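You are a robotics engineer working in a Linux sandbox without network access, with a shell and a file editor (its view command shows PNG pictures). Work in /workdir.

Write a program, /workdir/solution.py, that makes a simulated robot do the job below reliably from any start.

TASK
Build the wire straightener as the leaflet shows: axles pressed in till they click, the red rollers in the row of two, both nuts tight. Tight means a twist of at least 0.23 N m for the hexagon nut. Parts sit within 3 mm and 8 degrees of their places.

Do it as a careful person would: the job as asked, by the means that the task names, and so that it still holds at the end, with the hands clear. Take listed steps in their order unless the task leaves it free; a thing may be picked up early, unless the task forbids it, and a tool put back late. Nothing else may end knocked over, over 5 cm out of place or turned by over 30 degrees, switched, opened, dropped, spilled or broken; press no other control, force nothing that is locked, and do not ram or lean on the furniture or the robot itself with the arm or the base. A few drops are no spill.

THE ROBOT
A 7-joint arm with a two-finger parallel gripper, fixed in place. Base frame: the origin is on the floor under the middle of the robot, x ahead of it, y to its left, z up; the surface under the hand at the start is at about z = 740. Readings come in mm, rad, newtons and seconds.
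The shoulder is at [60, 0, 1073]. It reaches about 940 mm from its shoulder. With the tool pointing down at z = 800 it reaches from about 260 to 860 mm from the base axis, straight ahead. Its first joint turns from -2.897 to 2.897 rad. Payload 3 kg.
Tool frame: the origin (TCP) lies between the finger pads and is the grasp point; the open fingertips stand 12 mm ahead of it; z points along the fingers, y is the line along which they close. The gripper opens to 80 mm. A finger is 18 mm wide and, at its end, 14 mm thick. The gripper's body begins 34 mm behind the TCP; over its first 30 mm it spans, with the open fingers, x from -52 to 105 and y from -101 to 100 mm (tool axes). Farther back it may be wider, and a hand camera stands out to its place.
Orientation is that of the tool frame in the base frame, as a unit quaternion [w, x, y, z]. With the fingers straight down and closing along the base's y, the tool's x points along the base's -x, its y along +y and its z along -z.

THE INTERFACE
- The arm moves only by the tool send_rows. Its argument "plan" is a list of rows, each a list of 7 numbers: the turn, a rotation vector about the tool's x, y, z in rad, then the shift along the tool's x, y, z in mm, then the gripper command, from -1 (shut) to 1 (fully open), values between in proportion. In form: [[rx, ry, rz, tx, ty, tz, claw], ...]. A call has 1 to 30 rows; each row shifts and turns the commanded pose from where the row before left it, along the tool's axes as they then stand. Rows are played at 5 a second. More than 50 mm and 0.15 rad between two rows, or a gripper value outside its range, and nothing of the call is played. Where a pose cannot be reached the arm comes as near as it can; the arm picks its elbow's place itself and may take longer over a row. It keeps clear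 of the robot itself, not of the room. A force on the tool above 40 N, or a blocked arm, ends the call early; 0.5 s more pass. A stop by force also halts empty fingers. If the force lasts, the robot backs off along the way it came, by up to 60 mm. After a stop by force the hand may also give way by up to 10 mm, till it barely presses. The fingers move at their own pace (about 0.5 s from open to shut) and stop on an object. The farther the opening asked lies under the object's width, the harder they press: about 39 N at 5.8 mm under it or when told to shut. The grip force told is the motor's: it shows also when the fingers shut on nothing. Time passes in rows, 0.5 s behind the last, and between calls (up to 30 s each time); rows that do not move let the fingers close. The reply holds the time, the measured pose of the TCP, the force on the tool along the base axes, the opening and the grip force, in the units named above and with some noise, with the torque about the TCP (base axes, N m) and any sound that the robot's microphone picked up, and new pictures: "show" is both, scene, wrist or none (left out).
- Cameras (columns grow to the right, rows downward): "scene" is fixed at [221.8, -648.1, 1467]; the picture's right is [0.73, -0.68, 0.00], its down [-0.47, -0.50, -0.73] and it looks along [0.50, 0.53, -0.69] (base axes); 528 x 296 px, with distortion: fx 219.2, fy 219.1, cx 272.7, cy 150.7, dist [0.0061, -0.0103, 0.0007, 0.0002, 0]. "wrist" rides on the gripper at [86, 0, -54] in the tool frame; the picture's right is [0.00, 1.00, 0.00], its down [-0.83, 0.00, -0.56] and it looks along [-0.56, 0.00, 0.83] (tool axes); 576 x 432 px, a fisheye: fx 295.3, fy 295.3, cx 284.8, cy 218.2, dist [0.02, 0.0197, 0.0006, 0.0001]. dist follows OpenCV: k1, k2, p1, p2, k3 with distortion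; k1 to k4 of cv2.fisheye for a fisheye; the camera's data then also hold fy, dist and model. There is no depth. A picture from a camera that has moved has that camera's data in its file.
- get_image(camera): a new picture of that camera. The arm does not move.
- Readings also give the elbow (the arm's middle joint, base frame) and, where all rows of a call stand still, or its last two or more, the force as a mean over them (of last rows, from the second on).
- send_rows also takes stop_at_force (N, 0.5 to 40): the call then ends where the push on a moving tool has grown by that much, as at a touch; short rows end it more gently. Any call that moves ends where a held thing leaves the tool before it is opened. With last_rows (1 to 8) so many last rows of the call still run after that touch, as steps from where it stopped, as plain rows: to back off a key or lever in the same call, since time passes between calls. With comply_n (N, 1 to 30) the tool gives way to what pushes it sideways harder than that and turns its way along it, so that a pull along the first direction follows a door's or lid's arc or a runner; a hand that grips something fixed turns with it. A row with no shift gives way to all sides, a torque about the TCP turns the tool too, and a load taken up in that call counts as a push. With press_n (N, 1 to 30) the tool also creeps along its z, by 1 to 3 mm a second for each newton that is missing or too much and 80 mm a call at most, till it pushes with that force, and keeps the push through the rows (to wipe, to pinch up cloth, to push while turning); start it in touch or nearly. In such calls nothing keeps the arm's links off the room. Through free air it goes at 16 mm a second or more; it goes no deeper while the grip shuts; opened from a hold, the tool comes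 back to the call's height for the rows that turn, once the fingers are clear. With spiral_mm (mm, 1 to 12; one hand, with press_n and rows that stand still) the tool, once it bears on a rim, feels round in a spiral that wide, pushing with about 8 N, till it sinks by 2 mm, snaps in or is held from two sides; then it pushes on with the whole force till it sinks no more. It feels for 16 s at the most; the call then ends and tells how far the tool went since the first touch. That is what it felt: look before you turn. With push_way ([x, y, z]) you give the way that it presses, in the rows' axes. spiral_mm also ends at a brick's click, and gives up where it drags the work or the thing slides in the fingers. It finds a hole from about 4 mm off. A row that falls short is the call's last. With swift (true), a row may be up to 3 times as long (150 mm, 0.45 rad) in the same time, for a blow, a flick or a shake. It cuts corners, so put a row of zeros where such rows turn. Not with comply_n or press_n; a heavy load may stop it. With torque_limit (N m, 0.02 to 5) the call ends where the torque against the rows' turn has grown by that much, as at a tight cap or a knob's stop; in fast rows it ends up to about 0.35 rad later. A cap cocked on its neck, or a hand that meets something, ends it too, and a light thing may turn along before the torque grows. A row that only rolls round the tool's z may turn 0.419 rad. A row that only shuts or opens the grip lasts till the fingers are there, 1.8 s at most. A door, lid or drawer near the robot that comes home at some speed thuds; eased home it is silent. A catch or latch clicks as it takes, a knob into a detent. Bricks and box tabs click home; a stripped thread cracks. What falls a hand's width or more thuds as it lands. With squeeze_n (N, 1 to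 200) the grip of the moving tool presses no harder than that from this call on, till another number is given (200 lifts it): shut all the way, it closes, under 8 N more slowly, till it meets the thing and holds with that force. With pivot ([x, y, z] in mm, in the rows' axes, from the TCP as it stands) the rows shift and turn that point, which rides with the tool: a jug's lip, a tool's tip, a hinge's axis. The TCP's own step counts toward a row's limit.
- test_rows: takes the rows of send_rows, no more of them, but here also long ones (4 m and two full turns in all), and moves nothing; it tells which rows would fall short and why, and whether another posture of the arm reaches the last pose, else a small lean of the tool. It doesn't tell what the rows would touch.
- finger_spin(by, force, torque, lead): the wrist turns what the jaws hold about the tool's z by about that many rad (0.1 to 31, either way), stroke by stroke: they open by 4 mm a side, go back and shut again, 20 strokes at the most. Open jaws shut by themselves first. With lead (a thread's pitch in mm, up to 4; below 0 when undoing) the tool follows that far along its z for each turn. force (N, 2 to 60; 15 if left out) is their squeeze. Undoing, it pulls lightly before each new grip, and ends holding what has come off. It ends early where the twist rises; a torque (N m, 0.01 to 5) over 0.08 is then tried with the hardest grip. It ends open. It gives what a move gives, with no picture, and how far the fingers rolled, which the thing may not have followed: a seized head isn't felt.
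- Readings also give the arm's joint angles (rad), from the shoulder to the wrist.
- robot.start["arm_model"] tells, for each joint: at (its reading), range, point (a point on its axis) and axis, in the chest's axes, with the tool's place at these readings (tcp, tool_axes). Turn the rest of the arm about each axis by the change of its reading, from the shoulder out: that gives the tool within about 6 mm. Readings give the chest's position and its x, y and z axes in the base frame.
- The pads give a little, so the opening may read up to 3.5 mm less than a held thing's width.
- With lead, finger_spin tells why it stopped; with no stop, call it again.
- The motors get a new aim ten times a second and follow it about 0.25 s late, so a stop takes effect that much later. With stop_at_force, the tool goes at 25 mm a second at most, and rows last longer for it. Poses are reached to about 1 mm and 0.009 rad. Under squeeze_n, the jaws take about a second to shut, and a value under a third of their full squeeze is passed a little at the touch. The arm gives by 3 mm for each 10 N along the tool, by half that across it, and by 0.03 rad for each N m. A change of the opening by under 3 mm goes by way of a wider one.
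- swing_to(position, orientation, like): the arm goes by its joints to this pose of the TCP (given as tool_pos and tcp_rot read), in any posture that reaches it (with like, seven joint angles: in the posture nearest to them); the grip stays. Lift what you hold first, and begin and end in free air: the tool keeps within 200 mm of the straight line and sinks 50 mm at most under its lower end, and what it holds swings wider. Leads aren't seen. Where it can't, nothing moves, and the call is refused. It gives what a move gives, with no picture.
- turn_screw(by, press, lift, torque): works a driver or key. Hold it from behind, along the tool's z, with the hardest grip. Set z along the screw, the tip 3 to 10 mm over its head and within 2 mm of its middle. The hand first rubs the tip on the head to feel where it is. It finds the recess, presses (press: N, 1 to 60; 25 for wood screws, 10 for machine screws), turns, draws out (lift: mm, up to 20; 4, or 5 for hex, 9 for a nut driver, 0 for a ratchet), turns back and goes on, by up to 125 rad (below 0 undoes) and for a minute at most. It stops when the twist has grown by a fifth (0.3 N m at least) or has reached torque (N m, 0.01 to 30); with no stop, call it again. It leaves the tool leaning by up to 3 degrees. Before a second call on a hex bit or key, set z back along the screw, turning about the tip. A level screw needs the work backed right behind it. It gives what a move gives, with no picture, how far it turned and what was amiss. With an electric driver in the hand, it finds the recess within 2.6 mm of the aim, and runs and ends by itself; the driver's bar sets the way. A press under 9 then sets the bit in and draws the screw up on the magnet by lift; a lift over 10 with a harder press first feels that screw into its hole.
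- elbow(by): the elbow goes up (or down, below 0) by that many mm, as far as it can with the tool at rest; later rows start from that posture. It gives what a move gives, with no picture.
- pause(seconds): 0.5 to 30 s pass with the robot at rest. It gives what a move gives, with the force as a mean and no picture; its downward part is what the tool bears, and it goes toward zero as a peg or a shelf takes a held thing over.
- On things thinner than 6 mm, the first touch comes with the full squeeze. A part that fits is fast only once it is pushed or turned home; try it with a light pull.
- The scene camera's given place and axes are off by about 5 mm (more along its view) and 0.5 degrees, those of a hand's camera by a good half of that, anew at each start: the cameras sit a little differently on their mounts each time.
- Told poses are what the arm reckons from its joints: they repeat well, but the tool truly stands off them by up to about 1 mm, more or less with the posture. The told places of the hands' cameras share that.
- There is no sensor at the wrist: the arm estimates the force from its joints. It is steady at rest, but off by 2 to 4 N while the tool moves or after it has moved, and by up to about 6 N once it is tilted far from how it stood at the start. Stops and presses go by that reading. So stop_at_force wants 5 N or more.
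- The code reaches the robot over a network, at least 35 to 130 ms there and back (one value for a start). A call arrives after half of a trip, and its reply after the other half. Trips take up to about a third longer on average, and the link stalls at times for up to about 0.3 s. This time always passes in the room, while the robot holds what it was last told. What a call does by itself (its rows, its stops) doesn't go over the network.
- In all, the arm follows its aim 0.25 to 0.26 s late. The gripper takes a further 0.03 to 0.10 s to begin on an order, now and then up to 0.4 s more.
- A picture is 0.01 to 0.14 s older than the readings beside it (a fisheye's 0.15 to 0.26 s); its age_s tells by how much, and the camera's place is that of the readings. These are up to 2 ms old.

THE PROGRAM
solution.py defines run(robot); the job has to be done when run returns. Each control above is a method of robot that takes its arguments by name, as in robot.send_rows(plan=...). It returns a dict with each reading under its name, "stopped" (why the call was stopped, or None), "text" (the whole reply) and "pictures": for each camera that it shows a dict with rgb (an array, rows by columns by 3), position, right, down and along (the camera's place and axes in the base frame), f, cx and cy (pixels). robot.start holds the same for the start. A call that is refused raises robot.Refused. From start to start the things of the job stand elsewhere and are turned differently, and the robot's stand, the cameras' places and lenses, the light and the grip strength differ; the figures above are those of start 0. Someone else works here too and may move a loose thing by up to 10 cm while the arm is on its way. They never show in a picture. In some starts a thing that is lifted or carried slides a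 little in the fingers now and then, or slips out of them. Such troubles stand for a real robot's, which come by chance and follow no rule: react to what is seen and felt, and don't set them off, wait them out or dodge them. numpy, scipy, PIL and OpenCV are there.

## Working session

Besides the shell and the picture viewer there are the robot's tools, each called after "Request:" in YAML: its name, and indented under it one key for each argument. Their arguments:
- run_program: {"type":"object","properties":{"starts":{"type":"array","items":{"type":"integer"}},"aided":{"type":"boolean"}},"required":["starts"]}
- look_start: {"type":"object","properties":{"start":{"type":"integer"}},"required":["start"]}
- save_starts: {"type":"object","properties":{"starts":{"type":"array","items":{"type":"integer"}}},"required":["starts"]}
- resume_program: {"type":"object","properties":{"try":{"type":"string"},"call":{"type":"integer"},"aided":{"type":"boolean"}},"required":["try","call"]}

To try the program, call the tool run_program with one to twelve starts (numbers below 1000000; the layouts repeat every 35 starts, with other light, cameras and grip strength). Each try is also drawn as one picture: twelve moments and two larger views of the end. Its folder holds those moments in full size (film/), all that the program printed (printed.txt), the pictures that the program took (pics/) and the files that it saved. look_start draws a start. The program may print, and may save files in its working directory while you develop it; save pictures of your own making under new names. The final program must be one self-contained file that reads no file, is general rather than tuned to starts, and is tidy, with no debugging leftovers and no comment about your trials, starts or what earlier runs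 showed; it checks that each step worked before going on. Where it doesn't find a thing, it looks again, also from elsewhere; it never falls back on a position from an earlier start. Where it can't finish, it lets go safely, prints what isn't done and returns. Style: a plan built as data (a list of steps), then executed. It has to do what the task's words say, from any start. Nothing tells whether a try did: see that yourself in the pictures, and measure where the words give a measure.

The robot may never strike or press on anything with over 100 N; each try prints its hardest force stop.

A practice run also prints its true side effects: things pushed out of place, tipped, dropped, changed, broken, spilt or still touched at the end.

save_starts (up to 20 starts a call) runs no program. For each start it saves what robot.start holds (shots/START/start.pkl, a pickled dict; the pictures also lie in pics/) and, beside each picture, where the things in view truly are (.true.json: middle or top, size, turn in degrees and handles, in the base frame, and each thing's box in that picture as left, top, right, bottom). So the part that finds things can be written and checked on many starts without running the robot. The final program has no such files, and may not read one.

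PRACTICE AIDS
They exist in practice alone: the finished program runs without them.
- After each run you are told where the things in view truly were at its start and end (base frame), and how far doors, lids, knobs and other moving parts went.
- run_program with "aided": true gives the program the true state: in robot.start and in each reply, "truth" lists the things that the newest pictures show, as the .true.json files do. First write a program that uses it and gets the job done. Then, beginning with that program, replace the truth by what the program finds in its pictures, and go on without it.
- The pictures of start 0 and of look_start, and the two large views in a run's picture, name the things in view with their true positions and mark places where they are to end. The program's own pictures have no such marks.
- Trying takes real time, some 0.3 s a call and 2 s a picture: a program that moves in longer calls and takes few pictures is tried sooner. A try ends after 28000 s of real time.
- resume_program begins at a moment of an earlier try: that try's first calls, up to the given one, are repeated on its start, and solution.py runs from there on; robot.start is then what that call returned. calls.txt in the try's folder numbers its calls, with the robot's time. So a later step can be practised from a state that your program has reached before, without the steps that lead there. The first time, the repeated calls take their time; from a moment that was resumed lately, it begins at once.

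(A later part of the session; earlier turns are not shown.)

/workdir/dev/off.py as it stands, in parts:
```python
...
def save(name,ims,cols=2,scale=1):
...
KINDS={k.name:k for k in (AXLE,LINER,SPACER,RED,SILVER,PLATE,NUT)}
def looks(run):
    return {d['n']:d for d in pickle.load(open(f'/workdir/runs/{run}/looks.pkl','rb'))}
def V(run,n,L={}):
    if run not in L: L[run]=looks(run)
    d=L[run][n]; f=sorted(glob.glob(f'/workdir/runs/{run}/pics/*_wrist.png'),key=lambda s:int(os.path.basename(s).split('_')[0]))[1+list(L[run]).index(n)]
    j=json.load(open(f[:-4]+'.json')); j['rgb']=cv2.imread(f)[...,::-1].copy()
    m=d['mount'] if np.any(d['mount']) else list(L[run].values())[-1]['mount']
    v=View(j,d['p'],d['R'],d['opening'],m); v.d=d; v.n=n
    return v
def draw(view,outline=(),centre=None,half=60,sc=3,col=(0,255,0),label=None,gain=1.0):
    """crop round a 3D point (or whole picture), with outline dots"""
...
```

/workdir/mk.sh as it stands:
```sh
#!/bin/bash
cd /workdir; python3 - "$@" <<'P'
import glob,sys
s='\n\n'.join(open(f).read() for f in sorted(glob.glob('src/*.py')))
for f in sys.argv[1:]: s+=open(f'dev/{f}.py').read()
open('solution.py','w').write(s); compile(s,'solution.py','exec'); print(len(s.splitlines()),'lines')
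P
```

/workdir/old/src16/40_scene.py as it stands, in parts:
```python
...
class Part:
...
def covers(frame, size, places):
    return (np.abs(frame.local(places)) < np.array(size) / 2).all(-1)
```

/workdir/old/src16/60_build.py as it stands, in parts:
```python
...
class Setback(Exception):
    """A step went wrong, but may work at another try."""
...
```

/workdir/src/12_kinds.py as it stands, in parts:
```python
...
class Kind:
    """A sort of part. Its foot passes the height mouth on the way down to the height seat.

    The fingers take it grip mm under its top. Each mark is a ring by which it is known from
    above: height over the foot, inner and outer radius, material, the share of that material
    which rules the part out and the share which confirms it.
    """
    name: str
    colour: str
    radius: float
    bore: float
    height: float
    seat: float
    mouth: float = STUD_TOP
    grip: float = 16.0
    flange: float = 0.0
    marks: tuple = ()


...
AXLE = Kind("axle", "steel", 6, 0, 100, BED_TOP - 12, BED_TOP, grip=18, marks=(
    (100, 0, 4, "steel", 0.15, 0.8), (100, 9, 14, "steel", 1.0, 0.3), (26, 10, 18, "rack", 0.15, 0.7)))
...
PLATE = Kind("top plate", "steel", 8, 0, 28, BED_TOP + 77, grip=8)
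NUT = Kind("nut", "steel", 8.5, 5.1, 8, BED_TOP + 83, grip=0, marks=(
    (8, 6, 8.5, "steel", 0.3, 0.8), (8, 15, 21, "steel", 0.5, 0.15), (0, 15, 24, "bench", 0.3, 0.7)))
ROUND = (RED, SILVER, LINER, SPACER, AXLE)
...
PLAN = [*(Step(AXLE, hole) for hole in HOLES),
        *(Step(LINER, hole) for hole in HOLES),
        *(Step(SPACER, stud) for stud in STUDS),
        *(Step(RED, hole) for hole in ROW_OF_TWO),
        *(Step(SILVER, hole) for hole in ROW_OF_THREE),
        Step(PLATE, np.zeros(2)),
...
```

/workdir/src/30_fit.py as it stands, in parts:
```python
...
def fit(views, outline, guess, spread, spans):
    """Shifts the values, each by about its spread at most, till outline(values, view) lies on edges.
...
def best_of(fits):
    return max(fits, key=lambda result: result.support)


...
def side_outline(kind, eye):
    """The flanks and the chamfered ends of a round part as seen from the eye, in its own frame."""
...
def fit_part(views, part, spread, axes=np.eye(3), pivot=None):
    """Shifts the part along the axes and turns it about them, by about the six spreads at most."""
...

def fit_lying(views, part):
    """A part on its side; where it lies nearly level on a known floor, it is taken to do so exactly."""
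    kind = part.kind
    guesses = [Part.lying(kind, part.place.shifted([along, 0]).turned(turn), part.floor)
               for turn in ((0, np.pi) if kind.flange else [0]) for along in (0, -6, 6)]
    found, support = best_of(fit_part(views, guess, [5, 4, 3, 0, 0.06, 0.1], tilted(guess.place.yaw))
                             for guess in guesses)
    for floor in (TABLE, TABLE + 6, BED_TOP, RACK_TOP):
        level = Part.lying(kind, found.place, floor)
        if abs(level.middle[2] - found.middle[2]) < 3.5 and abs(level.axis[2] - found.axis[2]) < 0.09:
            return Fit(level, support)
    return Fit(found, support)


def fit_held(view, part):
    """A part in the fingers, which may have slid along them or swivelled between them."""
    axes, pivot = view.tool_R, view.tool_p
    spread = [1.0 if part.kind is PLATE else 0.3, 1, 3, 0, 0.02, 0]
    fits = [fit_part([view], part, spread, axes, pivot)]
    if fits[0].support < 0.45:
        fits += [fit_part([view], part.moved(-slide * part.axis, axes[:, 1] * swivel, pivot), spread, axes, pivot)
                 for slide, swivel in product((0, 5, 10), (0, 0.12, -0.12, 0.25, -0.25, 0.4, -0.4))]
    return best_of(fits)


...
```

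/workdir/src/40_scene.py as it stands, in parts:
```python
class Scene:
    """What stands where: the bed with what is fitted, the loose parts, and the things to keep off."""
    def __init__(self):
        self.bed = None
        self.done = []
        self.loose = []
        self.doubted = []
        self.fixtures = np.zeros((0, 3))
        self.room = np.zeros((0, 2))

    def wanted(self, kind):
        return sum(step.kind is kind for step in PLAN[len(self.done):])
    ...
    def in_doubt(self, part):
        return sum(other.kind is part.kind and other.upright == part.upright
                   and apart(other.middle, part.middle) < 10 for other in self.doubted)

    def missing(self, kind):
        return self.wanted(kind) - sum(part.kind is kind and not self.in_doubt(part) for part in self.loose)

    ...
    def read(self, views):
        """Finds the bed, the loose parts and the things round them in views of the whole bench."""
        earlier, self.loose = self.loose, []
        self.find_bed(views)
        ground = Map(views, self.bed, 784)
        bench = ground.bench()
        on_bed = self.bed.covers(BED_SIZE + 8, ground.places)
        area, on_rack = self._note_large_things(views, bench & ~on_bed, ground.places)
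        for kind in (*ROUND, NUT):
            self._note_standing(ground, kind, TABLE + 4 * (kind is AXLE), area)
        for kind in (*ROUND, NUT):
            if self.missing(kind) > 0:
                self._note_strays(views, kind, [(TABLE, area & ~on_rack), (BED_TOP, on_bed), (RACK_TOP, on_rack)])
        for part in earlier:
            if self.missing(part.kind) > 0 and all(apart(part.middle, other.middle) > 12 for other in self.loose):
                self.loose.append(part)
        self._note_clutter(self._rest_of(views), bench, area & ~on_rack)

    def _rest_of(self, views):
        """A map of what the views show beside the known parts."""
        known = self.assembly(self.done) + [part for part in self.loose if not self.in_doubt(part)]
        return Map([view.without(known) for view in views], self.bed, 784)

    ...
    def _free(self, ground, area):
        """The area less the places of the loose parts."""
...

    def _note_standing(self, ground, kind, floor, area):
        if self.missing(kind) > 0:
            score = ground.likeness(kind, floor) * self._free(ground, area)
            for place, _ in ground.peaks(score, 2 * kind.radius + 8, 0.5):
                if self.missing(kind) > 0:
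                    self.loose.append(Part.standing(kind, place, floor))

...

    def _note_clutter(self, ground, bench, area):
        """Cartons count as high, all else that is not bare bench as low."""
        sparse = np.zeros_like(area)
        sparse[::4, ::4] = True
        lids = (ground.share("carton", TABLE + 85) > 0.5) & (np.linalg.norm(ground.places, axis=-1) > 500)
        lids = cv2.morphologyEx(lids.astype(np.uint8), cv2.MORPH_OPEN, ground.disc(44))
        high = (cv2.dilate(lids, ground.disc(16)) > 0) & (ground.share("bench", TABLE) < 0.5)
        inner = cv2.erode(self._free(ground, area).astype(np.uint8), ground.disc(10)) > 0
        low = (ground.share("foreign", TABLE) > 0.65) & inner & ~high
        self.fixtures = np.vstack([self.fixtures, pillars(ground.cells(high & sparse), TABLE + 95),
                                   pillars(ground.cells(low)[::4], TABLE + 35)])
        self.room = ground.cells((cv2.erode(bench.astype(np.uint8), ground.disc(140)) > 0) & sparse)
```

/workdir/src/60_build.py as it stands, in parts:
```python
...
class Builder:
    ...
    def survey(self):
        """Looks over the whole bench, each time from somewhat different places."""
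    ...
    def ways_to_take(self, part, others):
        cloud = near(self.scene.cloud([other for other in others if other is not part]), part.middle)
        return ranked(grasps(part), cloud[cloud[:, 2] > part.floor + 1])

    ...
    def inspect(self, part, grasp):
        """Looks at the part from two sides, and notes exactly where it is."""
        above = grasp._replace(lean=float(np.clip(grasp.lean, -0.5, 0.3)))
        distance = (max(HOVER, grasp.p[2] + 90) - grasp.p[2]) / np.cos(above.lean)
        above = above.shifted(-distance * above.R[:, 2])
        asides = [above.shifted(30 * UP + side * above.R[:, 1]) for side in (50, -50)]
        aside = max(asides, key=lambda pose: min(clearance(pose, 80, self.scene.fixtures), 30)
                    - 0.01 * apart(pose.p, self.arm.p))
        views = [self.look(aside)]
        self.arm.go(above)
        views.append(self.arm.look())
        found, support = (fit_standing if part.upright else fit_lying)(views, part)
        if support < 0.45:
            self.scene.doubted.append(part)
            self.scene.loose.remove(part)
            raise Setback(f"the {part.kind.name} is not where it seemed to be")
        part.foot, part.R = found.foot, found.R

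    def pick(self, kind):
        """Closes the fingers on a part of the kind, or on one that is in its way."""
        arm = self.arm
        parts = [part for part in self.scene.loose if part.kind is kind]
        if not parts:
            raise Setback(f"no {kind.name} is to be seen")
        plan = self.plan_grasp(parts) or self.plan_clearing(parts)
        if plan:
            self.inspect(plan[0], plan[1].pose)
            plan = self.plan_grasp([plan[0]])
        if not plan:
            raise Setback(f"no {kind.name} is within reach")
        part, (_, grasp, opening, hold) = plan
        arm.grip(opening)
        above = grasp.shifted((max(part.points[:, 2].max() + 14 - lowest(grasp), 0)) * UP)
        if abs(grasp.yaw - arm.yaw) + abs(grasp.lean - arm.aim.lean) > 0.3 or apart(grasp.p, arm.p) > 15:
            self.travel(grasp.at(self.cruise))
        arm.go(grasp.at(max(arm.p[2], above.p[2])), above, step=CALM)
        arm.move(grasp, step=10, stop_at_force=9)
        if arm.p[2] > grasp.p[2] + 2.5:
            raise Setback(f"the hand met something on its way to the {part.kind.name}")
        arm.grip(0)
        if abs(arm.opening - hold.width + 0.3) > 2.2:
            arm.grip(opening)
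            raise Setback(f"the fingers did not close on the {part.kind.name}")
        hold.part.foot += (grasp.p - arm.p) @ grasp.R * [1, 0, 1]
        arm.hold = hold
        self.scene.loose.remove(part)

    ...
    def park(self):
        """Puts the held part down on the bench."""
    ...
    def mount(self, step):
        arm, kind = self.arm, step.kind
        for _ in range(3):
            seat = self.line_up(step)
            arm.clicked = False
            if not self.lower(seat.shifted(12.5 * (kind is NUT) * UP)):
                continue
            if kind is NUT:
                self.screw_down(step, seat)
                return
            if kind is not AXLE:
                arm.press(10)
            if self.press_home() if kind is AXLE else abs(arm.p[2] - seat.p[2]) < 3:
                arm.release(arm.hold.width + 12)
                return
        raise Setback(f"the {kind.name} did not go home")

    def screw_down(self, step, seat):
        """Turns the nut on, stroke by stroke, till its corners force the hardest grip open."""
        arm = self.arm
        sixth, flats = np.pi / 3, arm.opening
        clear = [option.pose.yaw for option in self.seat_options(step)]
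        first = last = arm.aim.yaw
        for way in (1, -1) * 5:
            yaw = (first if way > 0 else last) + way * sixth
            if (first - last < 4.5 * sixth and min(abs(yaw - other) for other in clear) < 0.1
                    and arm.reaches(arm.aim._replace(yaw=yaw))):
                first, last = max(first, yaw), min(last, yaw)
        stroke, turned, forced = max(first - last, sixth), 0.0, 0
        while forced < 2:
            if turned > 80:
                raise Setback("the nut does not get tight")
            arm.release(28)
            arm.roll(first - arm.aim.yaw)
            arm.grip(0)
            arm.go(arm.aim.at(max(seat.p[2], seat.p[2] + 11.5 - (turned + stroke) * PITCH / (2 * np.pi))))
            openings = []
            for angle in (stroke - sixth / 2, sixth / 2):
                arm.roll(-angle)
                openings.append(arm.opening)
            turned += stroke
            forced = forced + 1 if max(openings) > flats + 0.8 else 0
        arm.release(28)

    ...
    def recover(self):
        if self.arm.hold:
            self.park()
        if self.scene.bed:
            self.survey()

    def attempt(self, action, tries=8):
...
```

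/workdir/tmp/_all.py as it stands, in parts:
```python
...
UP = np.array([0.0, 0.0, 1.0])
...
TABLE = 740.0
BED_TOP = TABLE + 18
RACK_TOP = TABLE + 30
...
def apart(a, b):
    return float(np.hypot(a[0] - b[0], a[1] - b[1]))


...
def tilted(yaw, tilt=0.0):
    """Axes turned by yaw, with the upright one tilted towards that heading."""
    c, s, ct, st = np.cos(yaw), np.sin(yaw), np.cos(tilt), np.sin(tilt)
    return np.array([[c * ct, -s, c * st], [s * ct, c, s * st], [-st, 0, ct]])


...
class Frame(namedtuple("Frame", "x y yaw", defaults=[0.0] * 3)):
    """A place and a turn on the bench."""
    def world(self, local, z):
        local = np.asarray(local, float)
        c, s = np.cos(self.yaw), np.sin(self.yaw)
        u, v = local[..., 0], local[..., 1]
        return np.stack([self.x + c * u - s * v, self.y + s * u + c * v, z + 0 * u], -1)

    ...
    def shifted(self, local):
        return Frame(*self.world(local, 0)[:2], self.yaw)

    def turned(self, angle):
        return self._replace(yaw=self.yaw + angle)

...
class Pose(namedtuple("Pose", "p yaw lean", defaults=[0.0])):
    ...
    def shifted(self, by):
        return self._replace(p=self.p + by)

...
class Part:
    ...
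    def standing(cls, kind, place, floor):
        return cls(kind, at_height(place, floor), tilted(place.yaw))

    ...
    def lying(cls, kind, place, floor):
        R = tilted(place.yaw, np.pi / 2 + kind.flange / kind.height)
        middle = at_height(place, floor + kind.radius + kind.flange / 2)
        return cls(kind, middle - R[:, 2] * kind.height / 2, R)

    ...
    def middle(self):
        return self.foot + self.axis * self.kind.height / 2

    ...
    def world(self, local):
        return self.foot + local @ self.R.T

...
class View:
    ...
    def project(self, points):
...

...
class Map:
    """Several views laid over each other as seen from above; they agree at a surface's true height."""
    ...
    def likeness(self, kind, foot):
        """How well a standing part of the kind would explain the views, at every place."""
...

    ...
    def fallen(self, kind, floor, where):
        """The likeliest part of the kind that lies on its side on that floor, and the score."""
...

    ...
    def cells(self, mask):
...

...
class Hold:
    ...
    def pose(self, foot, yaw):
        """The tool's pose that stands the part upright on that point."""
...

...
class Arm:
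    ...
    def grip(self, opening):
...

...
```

View /workdir/tmp/a.png

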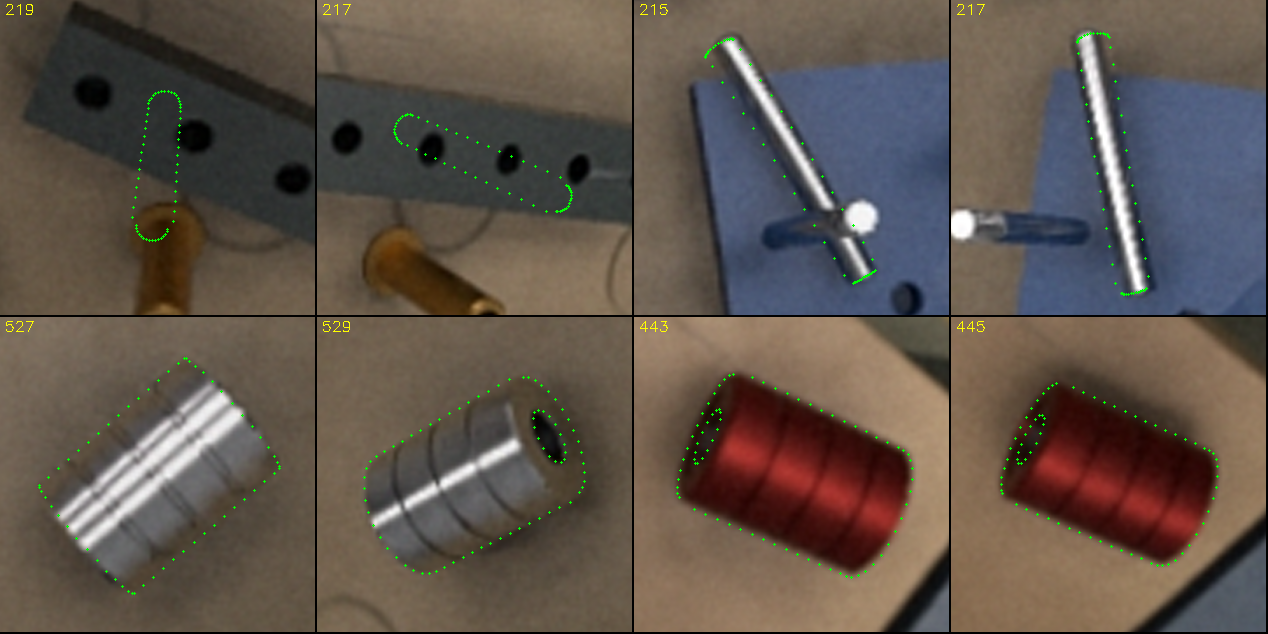

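```bash
cd /workdir; python3 - <<'E'
import re
def sub(f,a,b):
    s=open(f).read(); assert s.count(a)==1,(f,a,s.count(a)); open(f,'w').write(s.replace(a,b))
f='src/12_kinds.py'
sub(f,"    flange: float = 0.0\n","    flange: float = 0.0\n    thread: float = 0.0\n")
sub(f,'BED_TOP + 83, grip=0, marks=(','BED_TOP + 83, grip=0, thread=11.5, marks=(')
sub(f,'(0, 15, 24, "bench", 0.3, 0.7)','(0, 15, 24, "foreign", 0.7, 0.3)')
f='src/30_fit.py'
s=open(f).read()
a=s.index('def fit_lying'); b=s.index('def fit_held')
s=s[:a]+'''def fit_lying(views, part):
    """A part on its side: level on its floor, unless a sloping one fits much better."""
    kind = part.kind
    guesses = [Part.lying(kind, part.place.shifted([along, 0]).turned(turn), part.floor)
               for turn in ((0, np.pi) if kind.flange else [0]) for along in (0, -6, 6)]
    level = best_of(fit_part(views, guess, [5, 4, 0, 0, 0, 0.1], tilted(guess.place.yaw)) for guess in guesses)
    sloping = best_of(fit_part(views, guess, [5, 4, 4, 0, 0.08, 0.1], tilted(guess.place.yaw))
                      for guess in (level.found, part))
    return sloping if sloping.support > level.support + 0.12 else level


def locate(views, part):
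    """Fits a loose part to the three views that show it best."""
    def distance(view):
        hidden = read(view.open, view.project(part.middle[None, None]))[0, 0] < 1
        return np.linalg.norm(view.p - part.middle) + 1e3 * hidden

    return (fit_standing if part.upright else fit_lying)(sorted(views, key=distance)[:3], part)


'''+s[b:]
open(f,'w').write(s)
f='src/40_scene.py'
s=open(f).read()
a=s.index('        for kind in (*ROUND, NUT):\n            self._note_standing'); b=s.index('    def _rest_of')
s=s[:a]+'''        for kind in (*ROUND, NUT):
            self._note_standing(ground, kind, area)
        floors = [(TABLE, area & ~on_rack), (BED_TOP, on_bed), (RACK_TOP, on_rack)]
        for kind in (*ROUND, NUT, PLATE):
            if self.missing(kind) > 0 and self.litter is not None:
                self._note_strays(views, kind, floors, [part for part in earlier if part.kind is kind])
        self._note_clutter(self._rest_of(views), bench, area & ~on_rack)

'''+s[b:]
a=s.index('    def _note_standing'); b=s.index('    def _note_clutter')
s=s[:a]+'''    def _note_standing(self, ground, kind, area):
        if self.missing(kind) > 0:
            floor = TABLE + 4 * (kind is AXLE)
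            score = ground.likeness(kind, floor) * self._free(ground, area)
            for place, _ in ground.peaks(score, 2 * kind.radius + 8, 0.7 if kind is AXLE else 0.5):
                if self.missing(kind) > 0:
                    self.loose.append(Part.standing(kind, place, floor))

    def _note_strays(self, views, kind, floors, guesses):
        """Looks for parts that have fallen over or stand on something, and tries the other guesses."""
        ground = self._rest_of(views)
        untouched = cKDTree(self.litter).query(ground.places, distance_upper_bound=8)[0] > 8
        for floor, area in floors:
            area = self._free(ground, area) & untouched
            if kind.marks and kind is not AXLE:
                peaks = ground.peaks(ground.likeness(kind, floor) * area, 2 * kind.radius, 0.25)
                guesses += [Part.standing(kind, place, floor) for place, _ in peaks[:2]]
            for _ in range(3 * (kind in ROUND)):
                part, score = ground.fallen(kind, floor, area)
                if score < 0.2:
                    break
                guesses.append(part)
                area = area & ~part.place.covers([kind.height + 20, 2 * kind.radius + 20], ground.places)
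        for part, support in sorted((locate(views, guess) for guess in guesses), key=lambda fit: -fit.support):
            new = all(apart(part.middle, other.middle) > 12 for other in self.loose)
            if support > 0.4 and new and self.missing(kind) > 0:
                self.loose.append(part)

'''+s[b:]
s=s.replace("        self.room = np.zeros((0, 2))\n","        self.room = np.zeros((0, 2))\n        self.litter = None\n")
s=s.replace("        self.room = ground.cells((cv2","        if self.litter is None:\n            self.litter = ground.cells(low)\n        self.room = ground.cells((cv2")
open(f,'w').write(s)
f='src/60_build.py'
sub(f,'''        found, support = (fit_standing if part.upright else fit_lying)(views, part)
        if support < 0.45:
            self.scene.doubted.append(part)
            self.scene.loose.remove(part)
''','''        found, support = locate(views, part)
        if support < 0.45:
            self.scene.doubted.append(part)
''')
sub(f,'''            arm.grip(opening)
            raise Setback(f"the fingers did not''','''            arm.grip(opening)
            self.scene.doubted.append(part)
            raise Setback(f"the fingers did not''')
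sub(f,"seat.shifted(12.5 * (kind is NUT) * UP)","seat.shifted(kind.thread * UP)")
sub(f,"seat.p[2] + 11.5 - (turned","seat.p[2] + NUT.thread - (turned")
sub(f,'''        if self.arm.hold:
            self.park()
        if self.scene.bed:
            self.survey()
''','''        """Frees the hand and looks round; a part that was lost over its seat may have dropped onto it."""
        if self.scene.bed is None:
            return
        seated = self.scene.seated(PLAN[len(self.scene.done)])
        if self.arm.hold:
            self.park()
        elif apart(self.arm.p, seated.foot) < 15:
            self.scene.loose.append(Part(seated.kind, seated.foot + seated.kind.thread * UP, seated.R))
        self.survey()
''')
E
cat > tmp/t18.py <<'E'
exec(open('/workdir/tmp/t9.py').read().split("if __name__")[0])
cases=[('015_start1',207,225,3),('015_start1',521,539,15),('016_start7',428,450,13)]
ims=[]
class FakeArm:
    hold=None; p=np.array([400,200,1000.])
    def reaches(s,*a): return True
_loc=locate
def locate(v,p):
    r=_loc(v,p); print('    guess',p.kind.name,p.upright,np.round(p.middle),'->',np.round(r.found.middle,1),np.round(r.found.axis,2),round(r.support,2)); return r
_pk=Map.peaks
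def pk(s,sc,sp,least):
    r=_pk(s,sc,sp,least)
    if least==0.7: print('   axle peaks',[round(x,2) for _,x in _pk(s,sc,sp,0.3)])
    return r
Map.peaks=pk
for r,a,b,done in cases:
    L=looks(r); ns=[n for n in L if a<=n<=b]; Vs=[V(r,n) for n in ns]; d=L[ns[0]]
    n0=[n for n in L if L[n]['bed']][:10]
    sc=Scene(); sc.bed=Frame(*L[n0[0]]['bed']); sc.read([V(r,n) for n in n0]); sc.loose=[]
    sc.done=PLAN[:done]
    t0=time.time(); sc.read(Vs)
    print(r,done,round(time.time()-t0,1),{k.name:sc.missing(k) for k in KINDS.values() if sc.missing(k)})
    B=Builder.__new__(Builder); B.scene=sc; B.arm=FakeArm()
    for p in sc.loose:
        if p.upright and p.kind is not AXLE: continue
        W=sorted(Vs,key=lambda v:np.linalg.norm(v.p-p.middle)+1e3*(read(v.open,v.project(p.middle[None,None]))[0,0]<1))[:2]
        f=p
        for v in W:
            e=(v.p-f.foot)@f.R
            ims.append(draw(v,[(f.world(l),0) for l,_ in side_outline(f.kind,e)],f.middle,45,3.5))
        if not p.upright:
            t0=time.time(); o=B.ways_to_take(p,sc.loose)
            print('     ways',len(o),round(time.time()-t0,1),[(round(q.cost),np.round(q.pose.p),round(q.pose.yaw,2),round(q.pose.lean,2),round(q.hold.slant,2),q.hold.stands) for q in o[:2]])
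save('tmp/a.png',ims[:4],4)
E
rm -f tmp/a.png; time python3 tmp/t18.py
```

```text
   axle peaks [0.99, 0.97, 0.96, 0.95, 0.94]
   axle peaks [0.3]
    guess axle False [444. 633. 746.] -> [443.5 631.3 746. ] [-0.22  0.97  0.  ] 0.51
    guess axle False [832. 413. 746.] -> [822.1 417.3 746. ] [-0.65  0.76  0.  ] 0.57
    guess axle False [ 240. 1001.  746.] -> [ 239.2 1002.8  746. ] [-0.61  0.79  0.  ] 0.53
    guess axle False [458. 371. 764.] -> [460.9 371.1 764. ] [0.43 0.9  0.  ] 0.53
    guess axle False [490. 423. 764.] -> [491.6 423.1 764. ] [0.61 0.79 0.  ] 0.34
    guess axle False [352. 445. 764.] -> [356.5 436.9 764. ] [-0.64  0.77  0.  ] 0.41
    guess axle False [204. 779. 776.] -> [206.8 779.1 776. ] [-0.72  0.69  0.  ] 0.3
    guess axle False [280. 703. 776.] -> [280.5 702.5 776. ] [-0.73  0.69  0.  ] 0.37
    guess axle False [182. 759. 776.] -> [182.8 756.2 776. ] [-0.7   0.71  0.  ] 0.38
015_start1 3 16.6 {}
     ways 0 0.0 []
     ways 0 0.1 []
   axle peaks [0.99, 0.97, 0.96, 0.95, 0.94]
    guess silver roller True [534. 589. 776.] -> [536.9 590.5 776. ] [0. 0. 1.] 0.32
    guess silver roller False [678. 159. 766.] -> [673.7 158.5 766. ] [-0.78  0.62  0.  ] 0.79
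    guess silver roller False [512. 599. 766.] -> [507.4 592.3 766. ] [-0.65  0.76  0.  ] 0.3
    guess silver roller False [674. 483. 766.] -> [672.6 498.  766. ] [-0.95  0.31  0.  ] 0.33
    guess silver roller False [186. 763. 796.] -> [192.1 759.1 796. ] [-0.7   0.72  0.  ] 0.29
    guess silver roller False [272. 677. 796.] -> [273.6 676.5 796. ] [-0.71  0.71  0.  ] 0.32
    guess silver roller False [230. 719. 796.] -> [225.5 725.  796. ] [-0.7   0.71  0.  ] 0.27
015_start1 15 12.1 {}
     ways 40 0.1 [(23, array([661., 168., 766.]), np.float64(-0.67), np.float64(-0.5), 1.07, np.True_), (25, array([686., 149., 766.]), np.float64(2.47), np.float64(-0.5), 1.07, np.True_)]
   axle peaks [0.98, 0.98, 0.96, 0.91, 0.9, 0.36]
    guess red roller True [ 28. 662. 776.] -> [ 29.7 664.3 776. ] [0. 0. 1.] 0.25
    guess red roller False [ 10. 664. 766.] -> [ 12.7 661.7 766. ] [-0.84  0.53  0.  ] 0.78
    guess red roller False [ 48. 638. 766.] -> [ 40.1 644.8 766. ] [-0.85  0.52  0.  ] 0.46
    guess red roller False [-28. 690. 766.] -> [-13.4 677.5 766. ] [-0.84  0.54  0.  ] 0.38
    guess red roller False [316. 730. 796.] -> [322.7 723.8 796. ] [-0.6  0.8  0. ] 0.3
    guess red roller False [388. 634. 796.] -> [390.2 634.5 796. ] [-0.61  0.79  0.  ] 0.33
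    guess red roller False [358. 674. 796.] -> [363.8 669.7 796. ] [-0.61  0.79  0.  ] 0.32
016_start7 13 12.6 {}
     ways 40 0.0 [(23, array([ 26., 653., 766.]), np.float64(2.58), np.float64(-0.5), 1.07, np.True_), (27, array([ 31., 650., 766.]), np.float64(2.58), np.float64(-0.5), 1.07, np.True_)]
real	1m0.383s
user	1m3.813s
sys	0m1.924s
```

```bash
cd /workdir; python3 - <<'E'
s=open('tmp/t18.py').read()
s=s.replace("Map.peaks=pk","""Map.peaks=pk
_fl=Map.fallen
def fl(s,*a):
    r=_fl(s,*a); print('    fallen',np.round(r[0].middle),round(r[1],2)); return r
Map.fallen=fl""").replace("print('    guess'","0 and print('    guess'")
open('tmp/t18.py','w').write(s)
E
python3 tmp/t18.py | grep -v ways
```

```text
   axle peaks [0.99, 0.97, 0.96, 0.95, 0.94]
   axle peaks [0.3]
    fallen [444. 633. 746.] 0.7
    fallen [832. 413. 746.] 0.3
    fallen [ 240. 1001.  746.] 0.3
    fallen [458. 371. 764.] 0.71
    fallen [490. 423. 764.] 0.26
    fallen [352. 445. 764.] 0.23
    fallen [204. 779. 776.] 0.34
    fallen [280. 703. 776.] 0.29
    fallen [182. 759. 776.] 0.25
015_start1 3 16.8 {}
   axle peaks [0.99, 0.97, 0.96, 0.95, 0.94]
    fallen [678. 159. 766.] 0.59
    fallen [512. 599. 766.] 0.26
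    fallen [674. 483. 766.] 0.25
    fallen [452. 351. 784.] 0.18
    fallen [186. 763. 796.] 0.31
    fallen [272. 677. 796.] 0.28
    fallen [230. 719. 796.] 0.26
015_start1 15 11.7 {}
   axle peaks [0.98, 0.98, 0.96, 0.91, 0.9, 0.36]
    fallen [ 10. 664. 766.] 0.73
    fallen [ 48. 638. 766.] 0.27
    fallen [-28. 690. 766.] 0.24
    fallen [480. 396. 784.] 0.05
    fallen [316. 730. 796.] 0.25
    fallen [388. 634. 796.] 0.25
    fallen [358. 674. 796.] 0.21
016_start7 13 12.0 {}
```

```bash
cd /workdir; cat > tmp/ed.py <<'E'
def sub(f,a,b):
    f='/workdir/src/'+f; s=open(f).read(); assert s.count(a)==1,(f,a,s.count(a)); open(f,'w').write(s.replace(a,b))
def cut(f,a,b,new):
    f='/workdir/src/'+f; s=open(f).read(); i=s.index(a); j=s.index(b,i) if b else len(s); open(f,'w').write(s[:i]+new+s[j:])
E
python3 - <<'E'
exec(open('tmp/ed.py').read())
cut('40_scene.py','    def _note_strays','    def _note_clutter','''    def _note_strays(self, views, kind, floors, earlier):
        """Looks for parts that have fallen over, stand on something, or are where they were thought to be."""
        ground = self._rest_of(views)
        untouched = cKDTree(self.litter).query(ground.places, distance_upper_bound=8)[0] > 8
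        guesses = [(part, 0.5 / (1 + self.in_doubt(part))) for part in earlier]
        for floor, area in floors:
            area = self._free(ground, area) & untouched
            if kind.marks and kind is not AXLE:
                peaks = ground.peaks(ground.likeness(kind, floor) * area, 2 * kind.radius, 0.25)
                guesses += [(Part.standing(kind, place, floor), score) for place, score in peaks[:2]]
            for _ in range(2 * (kind in ROUND)):
                part, score = ground.fallen(kind, floor, area)
                guesses.append((part, score))
                area = area & ~part.place.covers([2 * kind.height, 2 * kind.radius + 20], ground.places)
        fits = [(locate(views, part), score) for part, score in guesses if score > 0.2]
        for worth, part in sorted(((fit.support * score, fit.found) for fit, score in fits), key=lambda f: -f[0]):
            new = all(apart(part.middle, other.middle) > 12 for other in self.loose)
            if worth > 0.12 and new and self.missing(kind) > 0:
                self.loose.append(part)

''')
E
python3 tmp/t18.py | grep -v fallen; ./mk.sh hook
```

```text
   axle peaks [0.99, 0.97, 0.96, 0.95, 0.94]
   axle peaks [0.3]
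015_start1 3 11.5 {}
     ways 40 0.2 [(34, array([451., 351., 774.]), np.float64(1.13), np.float64(-0.5), 1.07, np.True_), (39, array([448., 344., 774.]), np.float64(1.13), np.float64(-0.5), 1.07, np.True_)]
     ways 0 0.5 []
   axle peaks [0.99, 0.97, 0.96, 0.95, 0.94]
015_start1 15 8.9 {}
     ways 40 0.0 [(23, array([661., 168., 766.]), np.float64(-0.67), np.float64(-0.5), 1.07, np.True_), (25, array([686., 149., 766.]), np.float64(2.47), np.float64(-0.5), 1.07, np.True_)]
   axle peaks [0.98, 0.98, 0.96, 0.91, 0.9, 0.36]
016_start7 13 8.9 {}
     ways 40 0.0 [(23, array([ 26., 653., 766.]), np.float64(2.58), np.float64(-0.5), 1.07, np.True_), (27, array([ 31., 650., 766.]), np.float64(2.58), np.float64(-0.5), 1.07, np.True_)]
1487 lines
```

Request:
run_program:
  starts: [8,9]

```text
start 8: the program ran to its end; ended at 881 s after 561 calls; force stops 0; side effects: none; picture: runs/018_start8/film.png
truly, at the start (base frame, mm): straightener bed middle [499.0, 296.0, 800.0], turned -51.0 degrees; bronze liner middle [372.0, 688.0, 778.0], turned 62.0 degrees; silver grooved roller middle [656.0, 61.0, 776.0], turned -81.0 degrees; bronze liner middle [623.0, 329.0, 778.0], turned 47.0 degrees; silver grooved roller middle [824.0, 123.0, 776.0], turned -154.0 degrees; bronze liner middle [184.0, 509.0, 778.0], turned 62.0 degrees; silver grooved roller middle [797.0, -13.0, 776.0], turned 138.0 degrees; bronze liner middle [181.0, 429.0, 778.0], turned 125.0 degrees; red grooved roller middle [683.0, 157.0, 776.0], turned -101.0 degrees; bronze liner middle [259.0, 335.0, 778.0], turned 164.0 degrees; red grooved roller middle [863.0, 32.0, 776.0], turned -133.0 degrees; black spacer tube middle [234.0, 258.0, 778.0], turned 127.0 degrees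; black spacer tube middle [428.0, 570.0, 778.0], turned 2.0 degrees; top plate middle [413.0, 185.0, 754.0], turned -47.0 degrees; roller axle middle [287.0, 604.0, 794.0], turned -45.0 degrees; roller axle middle [317.0, 574.0, 794.0], turned -45.0 degrees
truly, at the end (base frame, mm): straightener bed middle [499.0, 296.0, 800.0], turned -51.0 degrees; silver grooved roller middle [521.0, 313.0, 797.0], turned -21.0 degrees; silver grooved roller middle [472.0, 376.0, 797.0], turned -50.0 degrees; silver grooved roller middle [572.0, 251.0, 797.0], turned -103.0 degrees; red grooved roller middle [451.0, 309.0, 797.0], turned -162.0 degrees; red grooved roller middle [501.0, 247.0, 797.0], turned -179.0 degrees; black spacer tube middle [579.0, 196.0, 796.0], turned 22.0 degrees; black spacer tube middle [419.0, 396.0, 796.0], turned -28.0 degrees; top plate middle [499.0, 296.0, 849.0], turned -51.0 degrees; roller axle middle [471.0, 376.0, 795.0], turned -134.0 degrees; roller axle middle [521.0, 314.0, 795.0], turned -120.0 degrees; roller axle middle [451.0, 309.0, 795.0], turned -90.0 degrees; roller axle middle [501.0, 246.0, 795.0], turned -90.0 degrees; hexagon nut middle [579.0, 196.0, 845.0], turned 86.0 degrees; hexagon nut middle [419.0, 396.0, 845.0], turned 116.0 degrees; bench spanner middle [601.0, -69.0, 757.0], turned -52.0 degrees

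start 9: the program ran to its end; ended at 1130 s after 710 calls; force stops 0; side effects: none; picture: runs/018_start9/film.png
truly, at the start (base frame, mm): straightener bed middle [522.0, 328.0, 800.0], turned -44.0 degrees; bronze liner middle [162.0, 395.0, 778.0], turned 137.0 degrees; silver grooved roller middle [652.0, 154.0, 776.0], turned -112.0 degrees; bronze liner middle [614.0, 382.0, 778.0], turned -23.0 degrees; silver grooved roller middle [728.0, 238.0, 776.0], turned 40.0 degrees; bronze liner middle [213.0, 493.0, 778.0], turned 75.0 degrees; silver grooved roller middle [789.0, -49.0, 776.0], turned -143.0 degrees; bronze liner middle [491.0, 520.0, 778.0], turned 169.0 degrees; red grooved roller middle [782.0, 110.0, 776.0], turned -66.0 degrees; bronze liner middle [155.0, 467.0, 778.0], turned -166.0 degrees; red grooved roller middle [851.0, 272.0, 776.0], turned -99.0 degrees; black spacer tube middle [322.0, 773.0, 778.0], turned 53.0 degrees; black spacer tube middle [263.0, 397.0, 778.0], turned 20.0 degrees; top plate middle [384.0, 256.0, 754.0], turned 145.0 degrees; roller axle middle [315.0, 667.0, 794.0], turned -54.0 degrees; roller axle middle [340.0, 633.0, 794.0], turned -54.0 degrees
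truly, at the end (base frame, mm): straightener bed middle [522.0, 328.0, 800.0], turned -44.0 degrees; silver grooved roller middle [599.0, 293.0, 797.0], turned -127.0 degrees; silver grooved roller middle [485.0, 405.0, 797.0], turned -23.0 degrees; red grooved roller middle [473.0, 334.0, 797.0], turned 55.0 degrees; red grooved roller middle [530.0, 279.0, 797.0], turned 156.0 degrees; black spacer tube middle [615.0, 238.0, 796.0], turned -37.0 degrees; black spacer tube middle [431.0, 416.0, 796.0], turned -10.0 degrees; top plate middle [523.0, 328.0, 849.0], turned -44.0 degrees; roller axle middle [485.0, 404.0, 795.0], turned -129.0 degrees; roller axle middle [531.0, 279.0, 795.0], turned -84.0 degrees; roller axle middle [600.0, 293.0, 795.0], turned -39.0 degrees; hexagon nut middle [430.0, 417.0, 845.0], turned 116.0 degrees; hexagon nut middle [555.0, 483.0, 744.0], turned 123.0 degrees; axle holder middle [365.0, 599.0, 755.0], turned -54.0 degrees
# 437 Setback: the hand met something on its way to the top plate
# 561 Setback: no nut is within reach
# 583 Setback: no nut is within reach
# 604 Setback: no nut is within reach
# 625 Setback: no nut is within reach
# 646 Setback: no nut is within reach
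# 667 Setback: no nut is within reach
# 688 Setback: no nut is within reach
# 709 Setback: no nut is within reach
# 709 Not done: nut
```

```bash
cd /workdir; python3 tmp/lg.py 018_start9 425 445; echo; python3 tmp/lg.py 018_start9 480 565 | cut -c1-170 | tail -70
```

```text
#425 t698.3 lower n19 {'saf': 8} p[600.2, 291.5, 815.9] F[-3.2, -0.1, -2.3] Mz0.02 o51.5 g36.6 stopped in row 19: the force on the tool changed by as much as was asked;
lower [ Pose([601.1, 290.9, 815.6],-0.52,0.04)] -> True
#426 t700.1 press n6 {'press_n': 10} p[600.4, 291.6, 815.9] F[-5.4, 0.5, 5.2] Mz-0.05 o51.5 g37.8
#427 t702.2 grip n1  p[600.2, 291.5, 815.9] F[-0.4, 0.0, -0.5] Mz-0.02 o64.4 g0.2
carry_out [ [silver roller [80.0, 29.0]]] -> None
plan_grasp [top plate@(383.5,252.4,145.2) [7.12 Pose([383.5, 252.4, 760.0],0.96,0.00) 78.00 Hold(top plate,[0.0, 0.0, 20.0],-0.000)]]
#431 t707.6 look n1  p[425.4, 223.8, 926.9] F[0.1, 0.5, 0.4] Mz-0.07 o64.4 g0.0
#432 t708.6 inspect n2  p[384.6, 252.0, 898.1] F[-1.1, 1.0, 0.7] Mz-0.01 o64.4 g0.2
#433 t709.4 look n1  p[384.5, 252.0, 898.1] F[-1.1, 1.3, 0.9] Mz-0.04 o64.4 g0.0
fit_standing [[V433 V431] top plate@(383.5,252.4,145.2)] -> [top plate@(382.9,254.7,145.2) 0.96]
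plan_grasp [top plate@(382.9,254.7,145.2) [7.11 Pose([382.9, 254.7, 760.0],0.96,0.00) 78.00 Hold(top plate,[0.0, 0.0, 20.0],-0.000)]]
#435 t710.8 grip n1  p[384.5, 252.0, 898.1] F[-0.9, 1.1, 0.9] Mz-0.04 o78.4 g0.1
#436 t712.5 pick n6  p[382.8, 253.9, 792.9] F[0.1, 0.1, 0.5] Mz0.11 o78.4 g0.1
#437 t714.0 pick n4 {'saf': 9} p[382.8, 253.9, 779.4] F[0.0, 0.6, 0.2] Mz0.02 o78.4 g0.2 stopped in row 3: the force on the tool changed by as much as was asked;
SETBACK the hand met something on its way to the top plate

#492 t796.8 pick n8  p[692.9, 91.4, 773.4] F[-0.8, 1.6, -0.1] Mz0.05 o34.7 g0.1
#493 t798.2 pick n3 {'saf': 9} p[692.9, 91.5, 752.1] F[-0.5, 1.6, 1.1] Mz0.0 o34.7 g0.1
#494 t799.2 grip n1  p[692.9, 91.4, 752.1] F[-0.3, 1.6, 0.1] Mz-0.04 o16.4 g36.8
pick [ nut] -> None Hold(nut,[-0.56, 0.0, 12.1],-0.000)
#498 t807.1 look n1  p[429.5, 414.2, 893.6] F[1.0, 0.8, 1.2] Mz-0.01 o16.4 g37.2
fit_bed [[V498] (522.6,326.7,316.4) [] [5 3 2]] -> [(521.7,326.5,315.9) 1.00]
#499 t807.9 line_up n1  p[429.0, 415.2, 893.5] F[0.2, 0.3, 0.5] Mz0.09 o16.4 g36.8
#500 t808.7 line_up n1  p[429.2, 415.4, 877.0] F[0.2, 1.6, 0.5] Mz0.1 o16.4 g37.1
line_up [ [nut [-128.0, 0.0]]] -> Pose([429.4, 415.2, 853.1],0.79,-0.00)
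#501 t810.3 lower n3 {'saf': 8} p[429.7, 415.2, 862.2] F[-0.7, 2.2, -0.6] Mz0.21 o16.4 g36.9 stopped in row 3: the force on the tool changed by as much as was asked;
lower [ Pose([429.4, 415.2, 864.6],0.79,-0.00)] -> True
#507 t812.0 grip n1  p[429.7, 415.2, 862.2] F[0.1, 0.9, 0.3] Mz0.22 o28.5 g0.0
#508 t814.2 roll n8  p[429.1, 414.6, 862.2] F[-0.8, -0.1, 0.3] Mz0.07 o28.5 g0.1
#509 t815.1 grip n1  p[429.0, 414.6, 862.0] F[-1.3, 0.5, -0.3] Mz0.11 o16.4 g37.1
#510 t815.9 screw_down n1  p[429.0, 414.6, 862.0] F[-0.6, 0.7, -2.7] Mz0.11 o16.4 g37.2
#511 t818.9 roll n12  p[431.5, 414.5, 861.1] F[4.8, 1.9, -0.8] Mz-0.01 o16.4 g36.7
#512 t819.9 roll n2  p[430.8, 414.0, 861.1] F[2.9, 1.8, -0.1] Mz-0.05 o16.4 g37.0
#513 t820.9 grip n1  p[429.2, 414.9, 863.4] F[-0.2, 1.2, 0.4] Mz0.0 o28.5 g0.1
#514 t824.3 roll n14  p[428.8, 415.4, 863.5] F[0.1, -0.2, -0.1] Mz-0.09 o28.5 g0.2
#515 t825.3 grip n1  p[429.3, 414.7, 863.6] F[1.0, -1.4, 0.3] Mz-0.03 o16.0 g36.8
#516 t826.0 screw_down n1  p[429.3, 414.7, 863.6] F[1.1, -1.6, 0.2] Mz-0.01 o16.0 g37.0
#517 t829.1 roll n12  p[431.6, 414.6, 862.5] F[6.1, 2.7, 0.5] Mz0.05 o16.0 g36.7
#518 t830.0 roll n2  p[430.7, 414.3, 862.5] F[4.0, 0.5, 0.8] Mz-0.03 o16.0 g37.3
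#519 t831.4 grip n1  p[430.7, 414.2, 862.5] F[-0.1, 0.8, 1.2] Mz-0.04 o28.1 g0.0
#520 t834.8 roll n14  p[429.0, 414.7, 863.2] F[0.4, -0.1, -0.3] Mz-0.02 o28.1 g0.0
#521 t835.8 grip n1  p[429.1, 414.5, 863.2] F[0.8, -0.7, -0.1] Mz-0.07 o16.0 g37.0
#522 t836.6 screw_down n1  p[429.1, 414.5, 863.2] F[-0.4, -1.3, 4.2] Mz-0.07 o16.0 g36.8
#523 t839.6 roll n12  p[431.4, 414.6, 861.9] F[5.6, 0.9, 2.1] Mz-0.06 o16.0 g37.1
#524 t840.6 roll n2  p[430.7, 414.3, 861.8] F[5.0, -1.6, 1.0] Mz-0.07 o16.0 g36.7
#525 t842.0 grip n1  p[430.7, 414.2, 861.7] F[1.5, 0.3, -1.5] Mz-0.07 o28.1 g0.1
#526 t845.4 roll n14  p[428.9, 415.1, 861.3] F[-1.5, 1.2, 0.7] Mz-0.09 o28.1 g0.1
#527 t846.3 grip n1  p[429.3, 414.8, 861.4] F[-1.5, 1.2, 0.5] Mz-0.08 o16.0 g37.4
#528 t847.1 screw_down n1  p[429.3, 414.8, 861.4] F[-2.4, 0.2, 5.0] Mz-0.09 o16.0 g37.1
#529 t850.1 roll n12  p[431.4, 414.7, 860.1] F[3.6, -0.2, 1.5] Mz-0.02 o16.0 g37.3
#530 t851.1 roll n2  p[430.7, 414.2, 860.0] F[2.2, -1.5, 3.2] Mz0.09 o16.0 g37.2
#531 t852.1 grip n1  p[429.8, 414.7, 859.0] F[1.5, 0.5, 0.9] Mz0.05 o28.1 g0.0
#532 t855.5 roll n14  p[428.4, 415.2, 859.1] F[0.6, 0.4, -1.0] Mz0.05 o28.1 g0.1
#533 t856.4 grip n1  p[429.3, 414.9, 858.8] F[2.4, -0.3, -0.1] Mz0.09 o16.0 g36.8
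#534 t857.2 screw_down n1  p[429.3, 414.9, 858.8] F[1.7, -0.3, 2.3] Mz0.07 o16.0 g37.1
#535 t860.2 roll n12  p[431.3, 414.6, 858.0] F[2.8, 1.8, -0.5] Mz-0.02 o16.0 g37.0
#536 t861.2 roll n2  p[430.6, 414.3, 858.0] F[2.2, 1.7, 1.6] Mz-0.09 o16.0 g36.6
#537 t862.2 grip n1  p[429.4, 414.7, 857.8] F[-0.6, 1.0, 0.0] Mz0.01 o28.1 g0.0
#538 t865.5 roll n14  p[429.2, 414.5, 857.5] F[0.5, -0.4, 1.4] Mz-0.02 o28.1 g0.0
#539 t866.6 grip n1  p[429.2, 414.4, 857.4] F[-0.2, 0.1, 1.7] Mz0.03 o16.0 g37.1
#540 t867.4 screw_down n1  p[429.2, 414.4, 857.4] F[-0.2, -0.4, 4.1] Mz0.05 o16.0 g36.7
#541 t870.4 roll n12  p[431.6, 414.5, 856.7] F[4.8, 1.7, -0.1] Mz-0.01 o16.0 g37.1
#542 t871.3 roll n2  p[430.8, 414.0, 856.3] F[4.6, -1.1, 0.7] Mz0.09 o16.0 g37.0
#543 t872.3 grip n1  p[429.5, 414.8, 856.9] F[0.8, -0.1, 0.0] Mz0.08 o28.1 g0.1
#544 t875.7 roll n14  p[429.4, 414.7, 856.1] F[1.5, -0.7, 0.6] Mz0.02 o28.1 g0.0
#545 t876.7 grip n1  p[429.1, 414.3, 857.1] F[1.2, -0.3, 1.2] Mz0.07 o16.0 g37.0
#546 t877.5 screw_down n1  p[429.1, 414.3, 857.1] F[0.9, -0.5, 3.8] Mz0.08 o16.0 g37.1
#547 t880.5 roll n12  p[431.6, 414.6, 855.8] F[4.2, 3.7, -0.6] Mz0.05 o16.0 g36.7
#548 t881.5 roll n2  p[430.9, 414.0, 855.8] F[3.2, -1.9, 0.3] Mz-0.03 o16.0 g36.4
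#549 t882.5 grip n1  p[429.1, 414.9, 855.8] F[-0.3, -0.4, -0.6] Mz-0.03 o28.1 g0.0
#550 t885.9 roll n14  p[429.1, 414.5, 855.6] F[-1.0, 1.6, -0.4] Mz-0.02 o28.1 g0.1
#551 t886.9 grip n1  p[429.2, 414.5, 855.7] F[-1.4, 1.9, -0.7] Mz0.03 o16.0 g37.2
#552 t887.7 screw_down n1  p[429.2, 414.5, 855.7] F[-1.6, 0.9, 2.2] Mz0.01 o16.0 g37.2
#553 t890.6 roll n12  p[430.2, 415.7, 855.0] F[1.4, 2.9, -0.7] Mz0.01 o17.6 g36.7
#554 t891.6 roll n2  p[430.3, 415.2, 855.0] F[3.0, 4.1, -0.7] Mz0.08 o17.9 g37.0
#555 t892.8 grip n1  p[428.9, 414.9, 854.7] F[-0.9, 1.0, -0.4] Mz0.13 o28.1 g0.1
#556 t896.2 roll n14  p[429.5, 414.4, 854.8] F[1.4, 0.9, 0.2] Mz-0.03 o28.1 g0.1
#557 t897.2 grip n1  p[429.4, 414.7, 854.9] F[0.5, 1.2, -0.1] Mz-0.15 o17.9 g37.2
#558 t898.0 screw_down n1  p[429.4, 414.7, 854.9] F[0.0, 0.5, 2.4] Mz-0.05 o17.9 g37.2
#559 t901.0 roll n12  p[429.9, 416.2, 855.1] F[4.7, 3.8, 2.5] Mz0.1 o17.6 g36.8
#560 t902.0 roll n2  p[430.4, 415.1, 854.9] F[3.7, 3.7, 3.7] Mz-0.08 o17.9 g36.9
#561 t903.4 grip n1  p[430.3, 414.8, 854.7] F[0.8, 1.9, 0.0] Mz0.01 o28.1 g0.1
carry_out [ [nut [-128.0, 0.0]]] -> None  cpu1.0
plan_grasp None
plan_clearing [ [nut@(554.6,481.0,0.0)]] -> None
SETBACK no nut is within reach
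```

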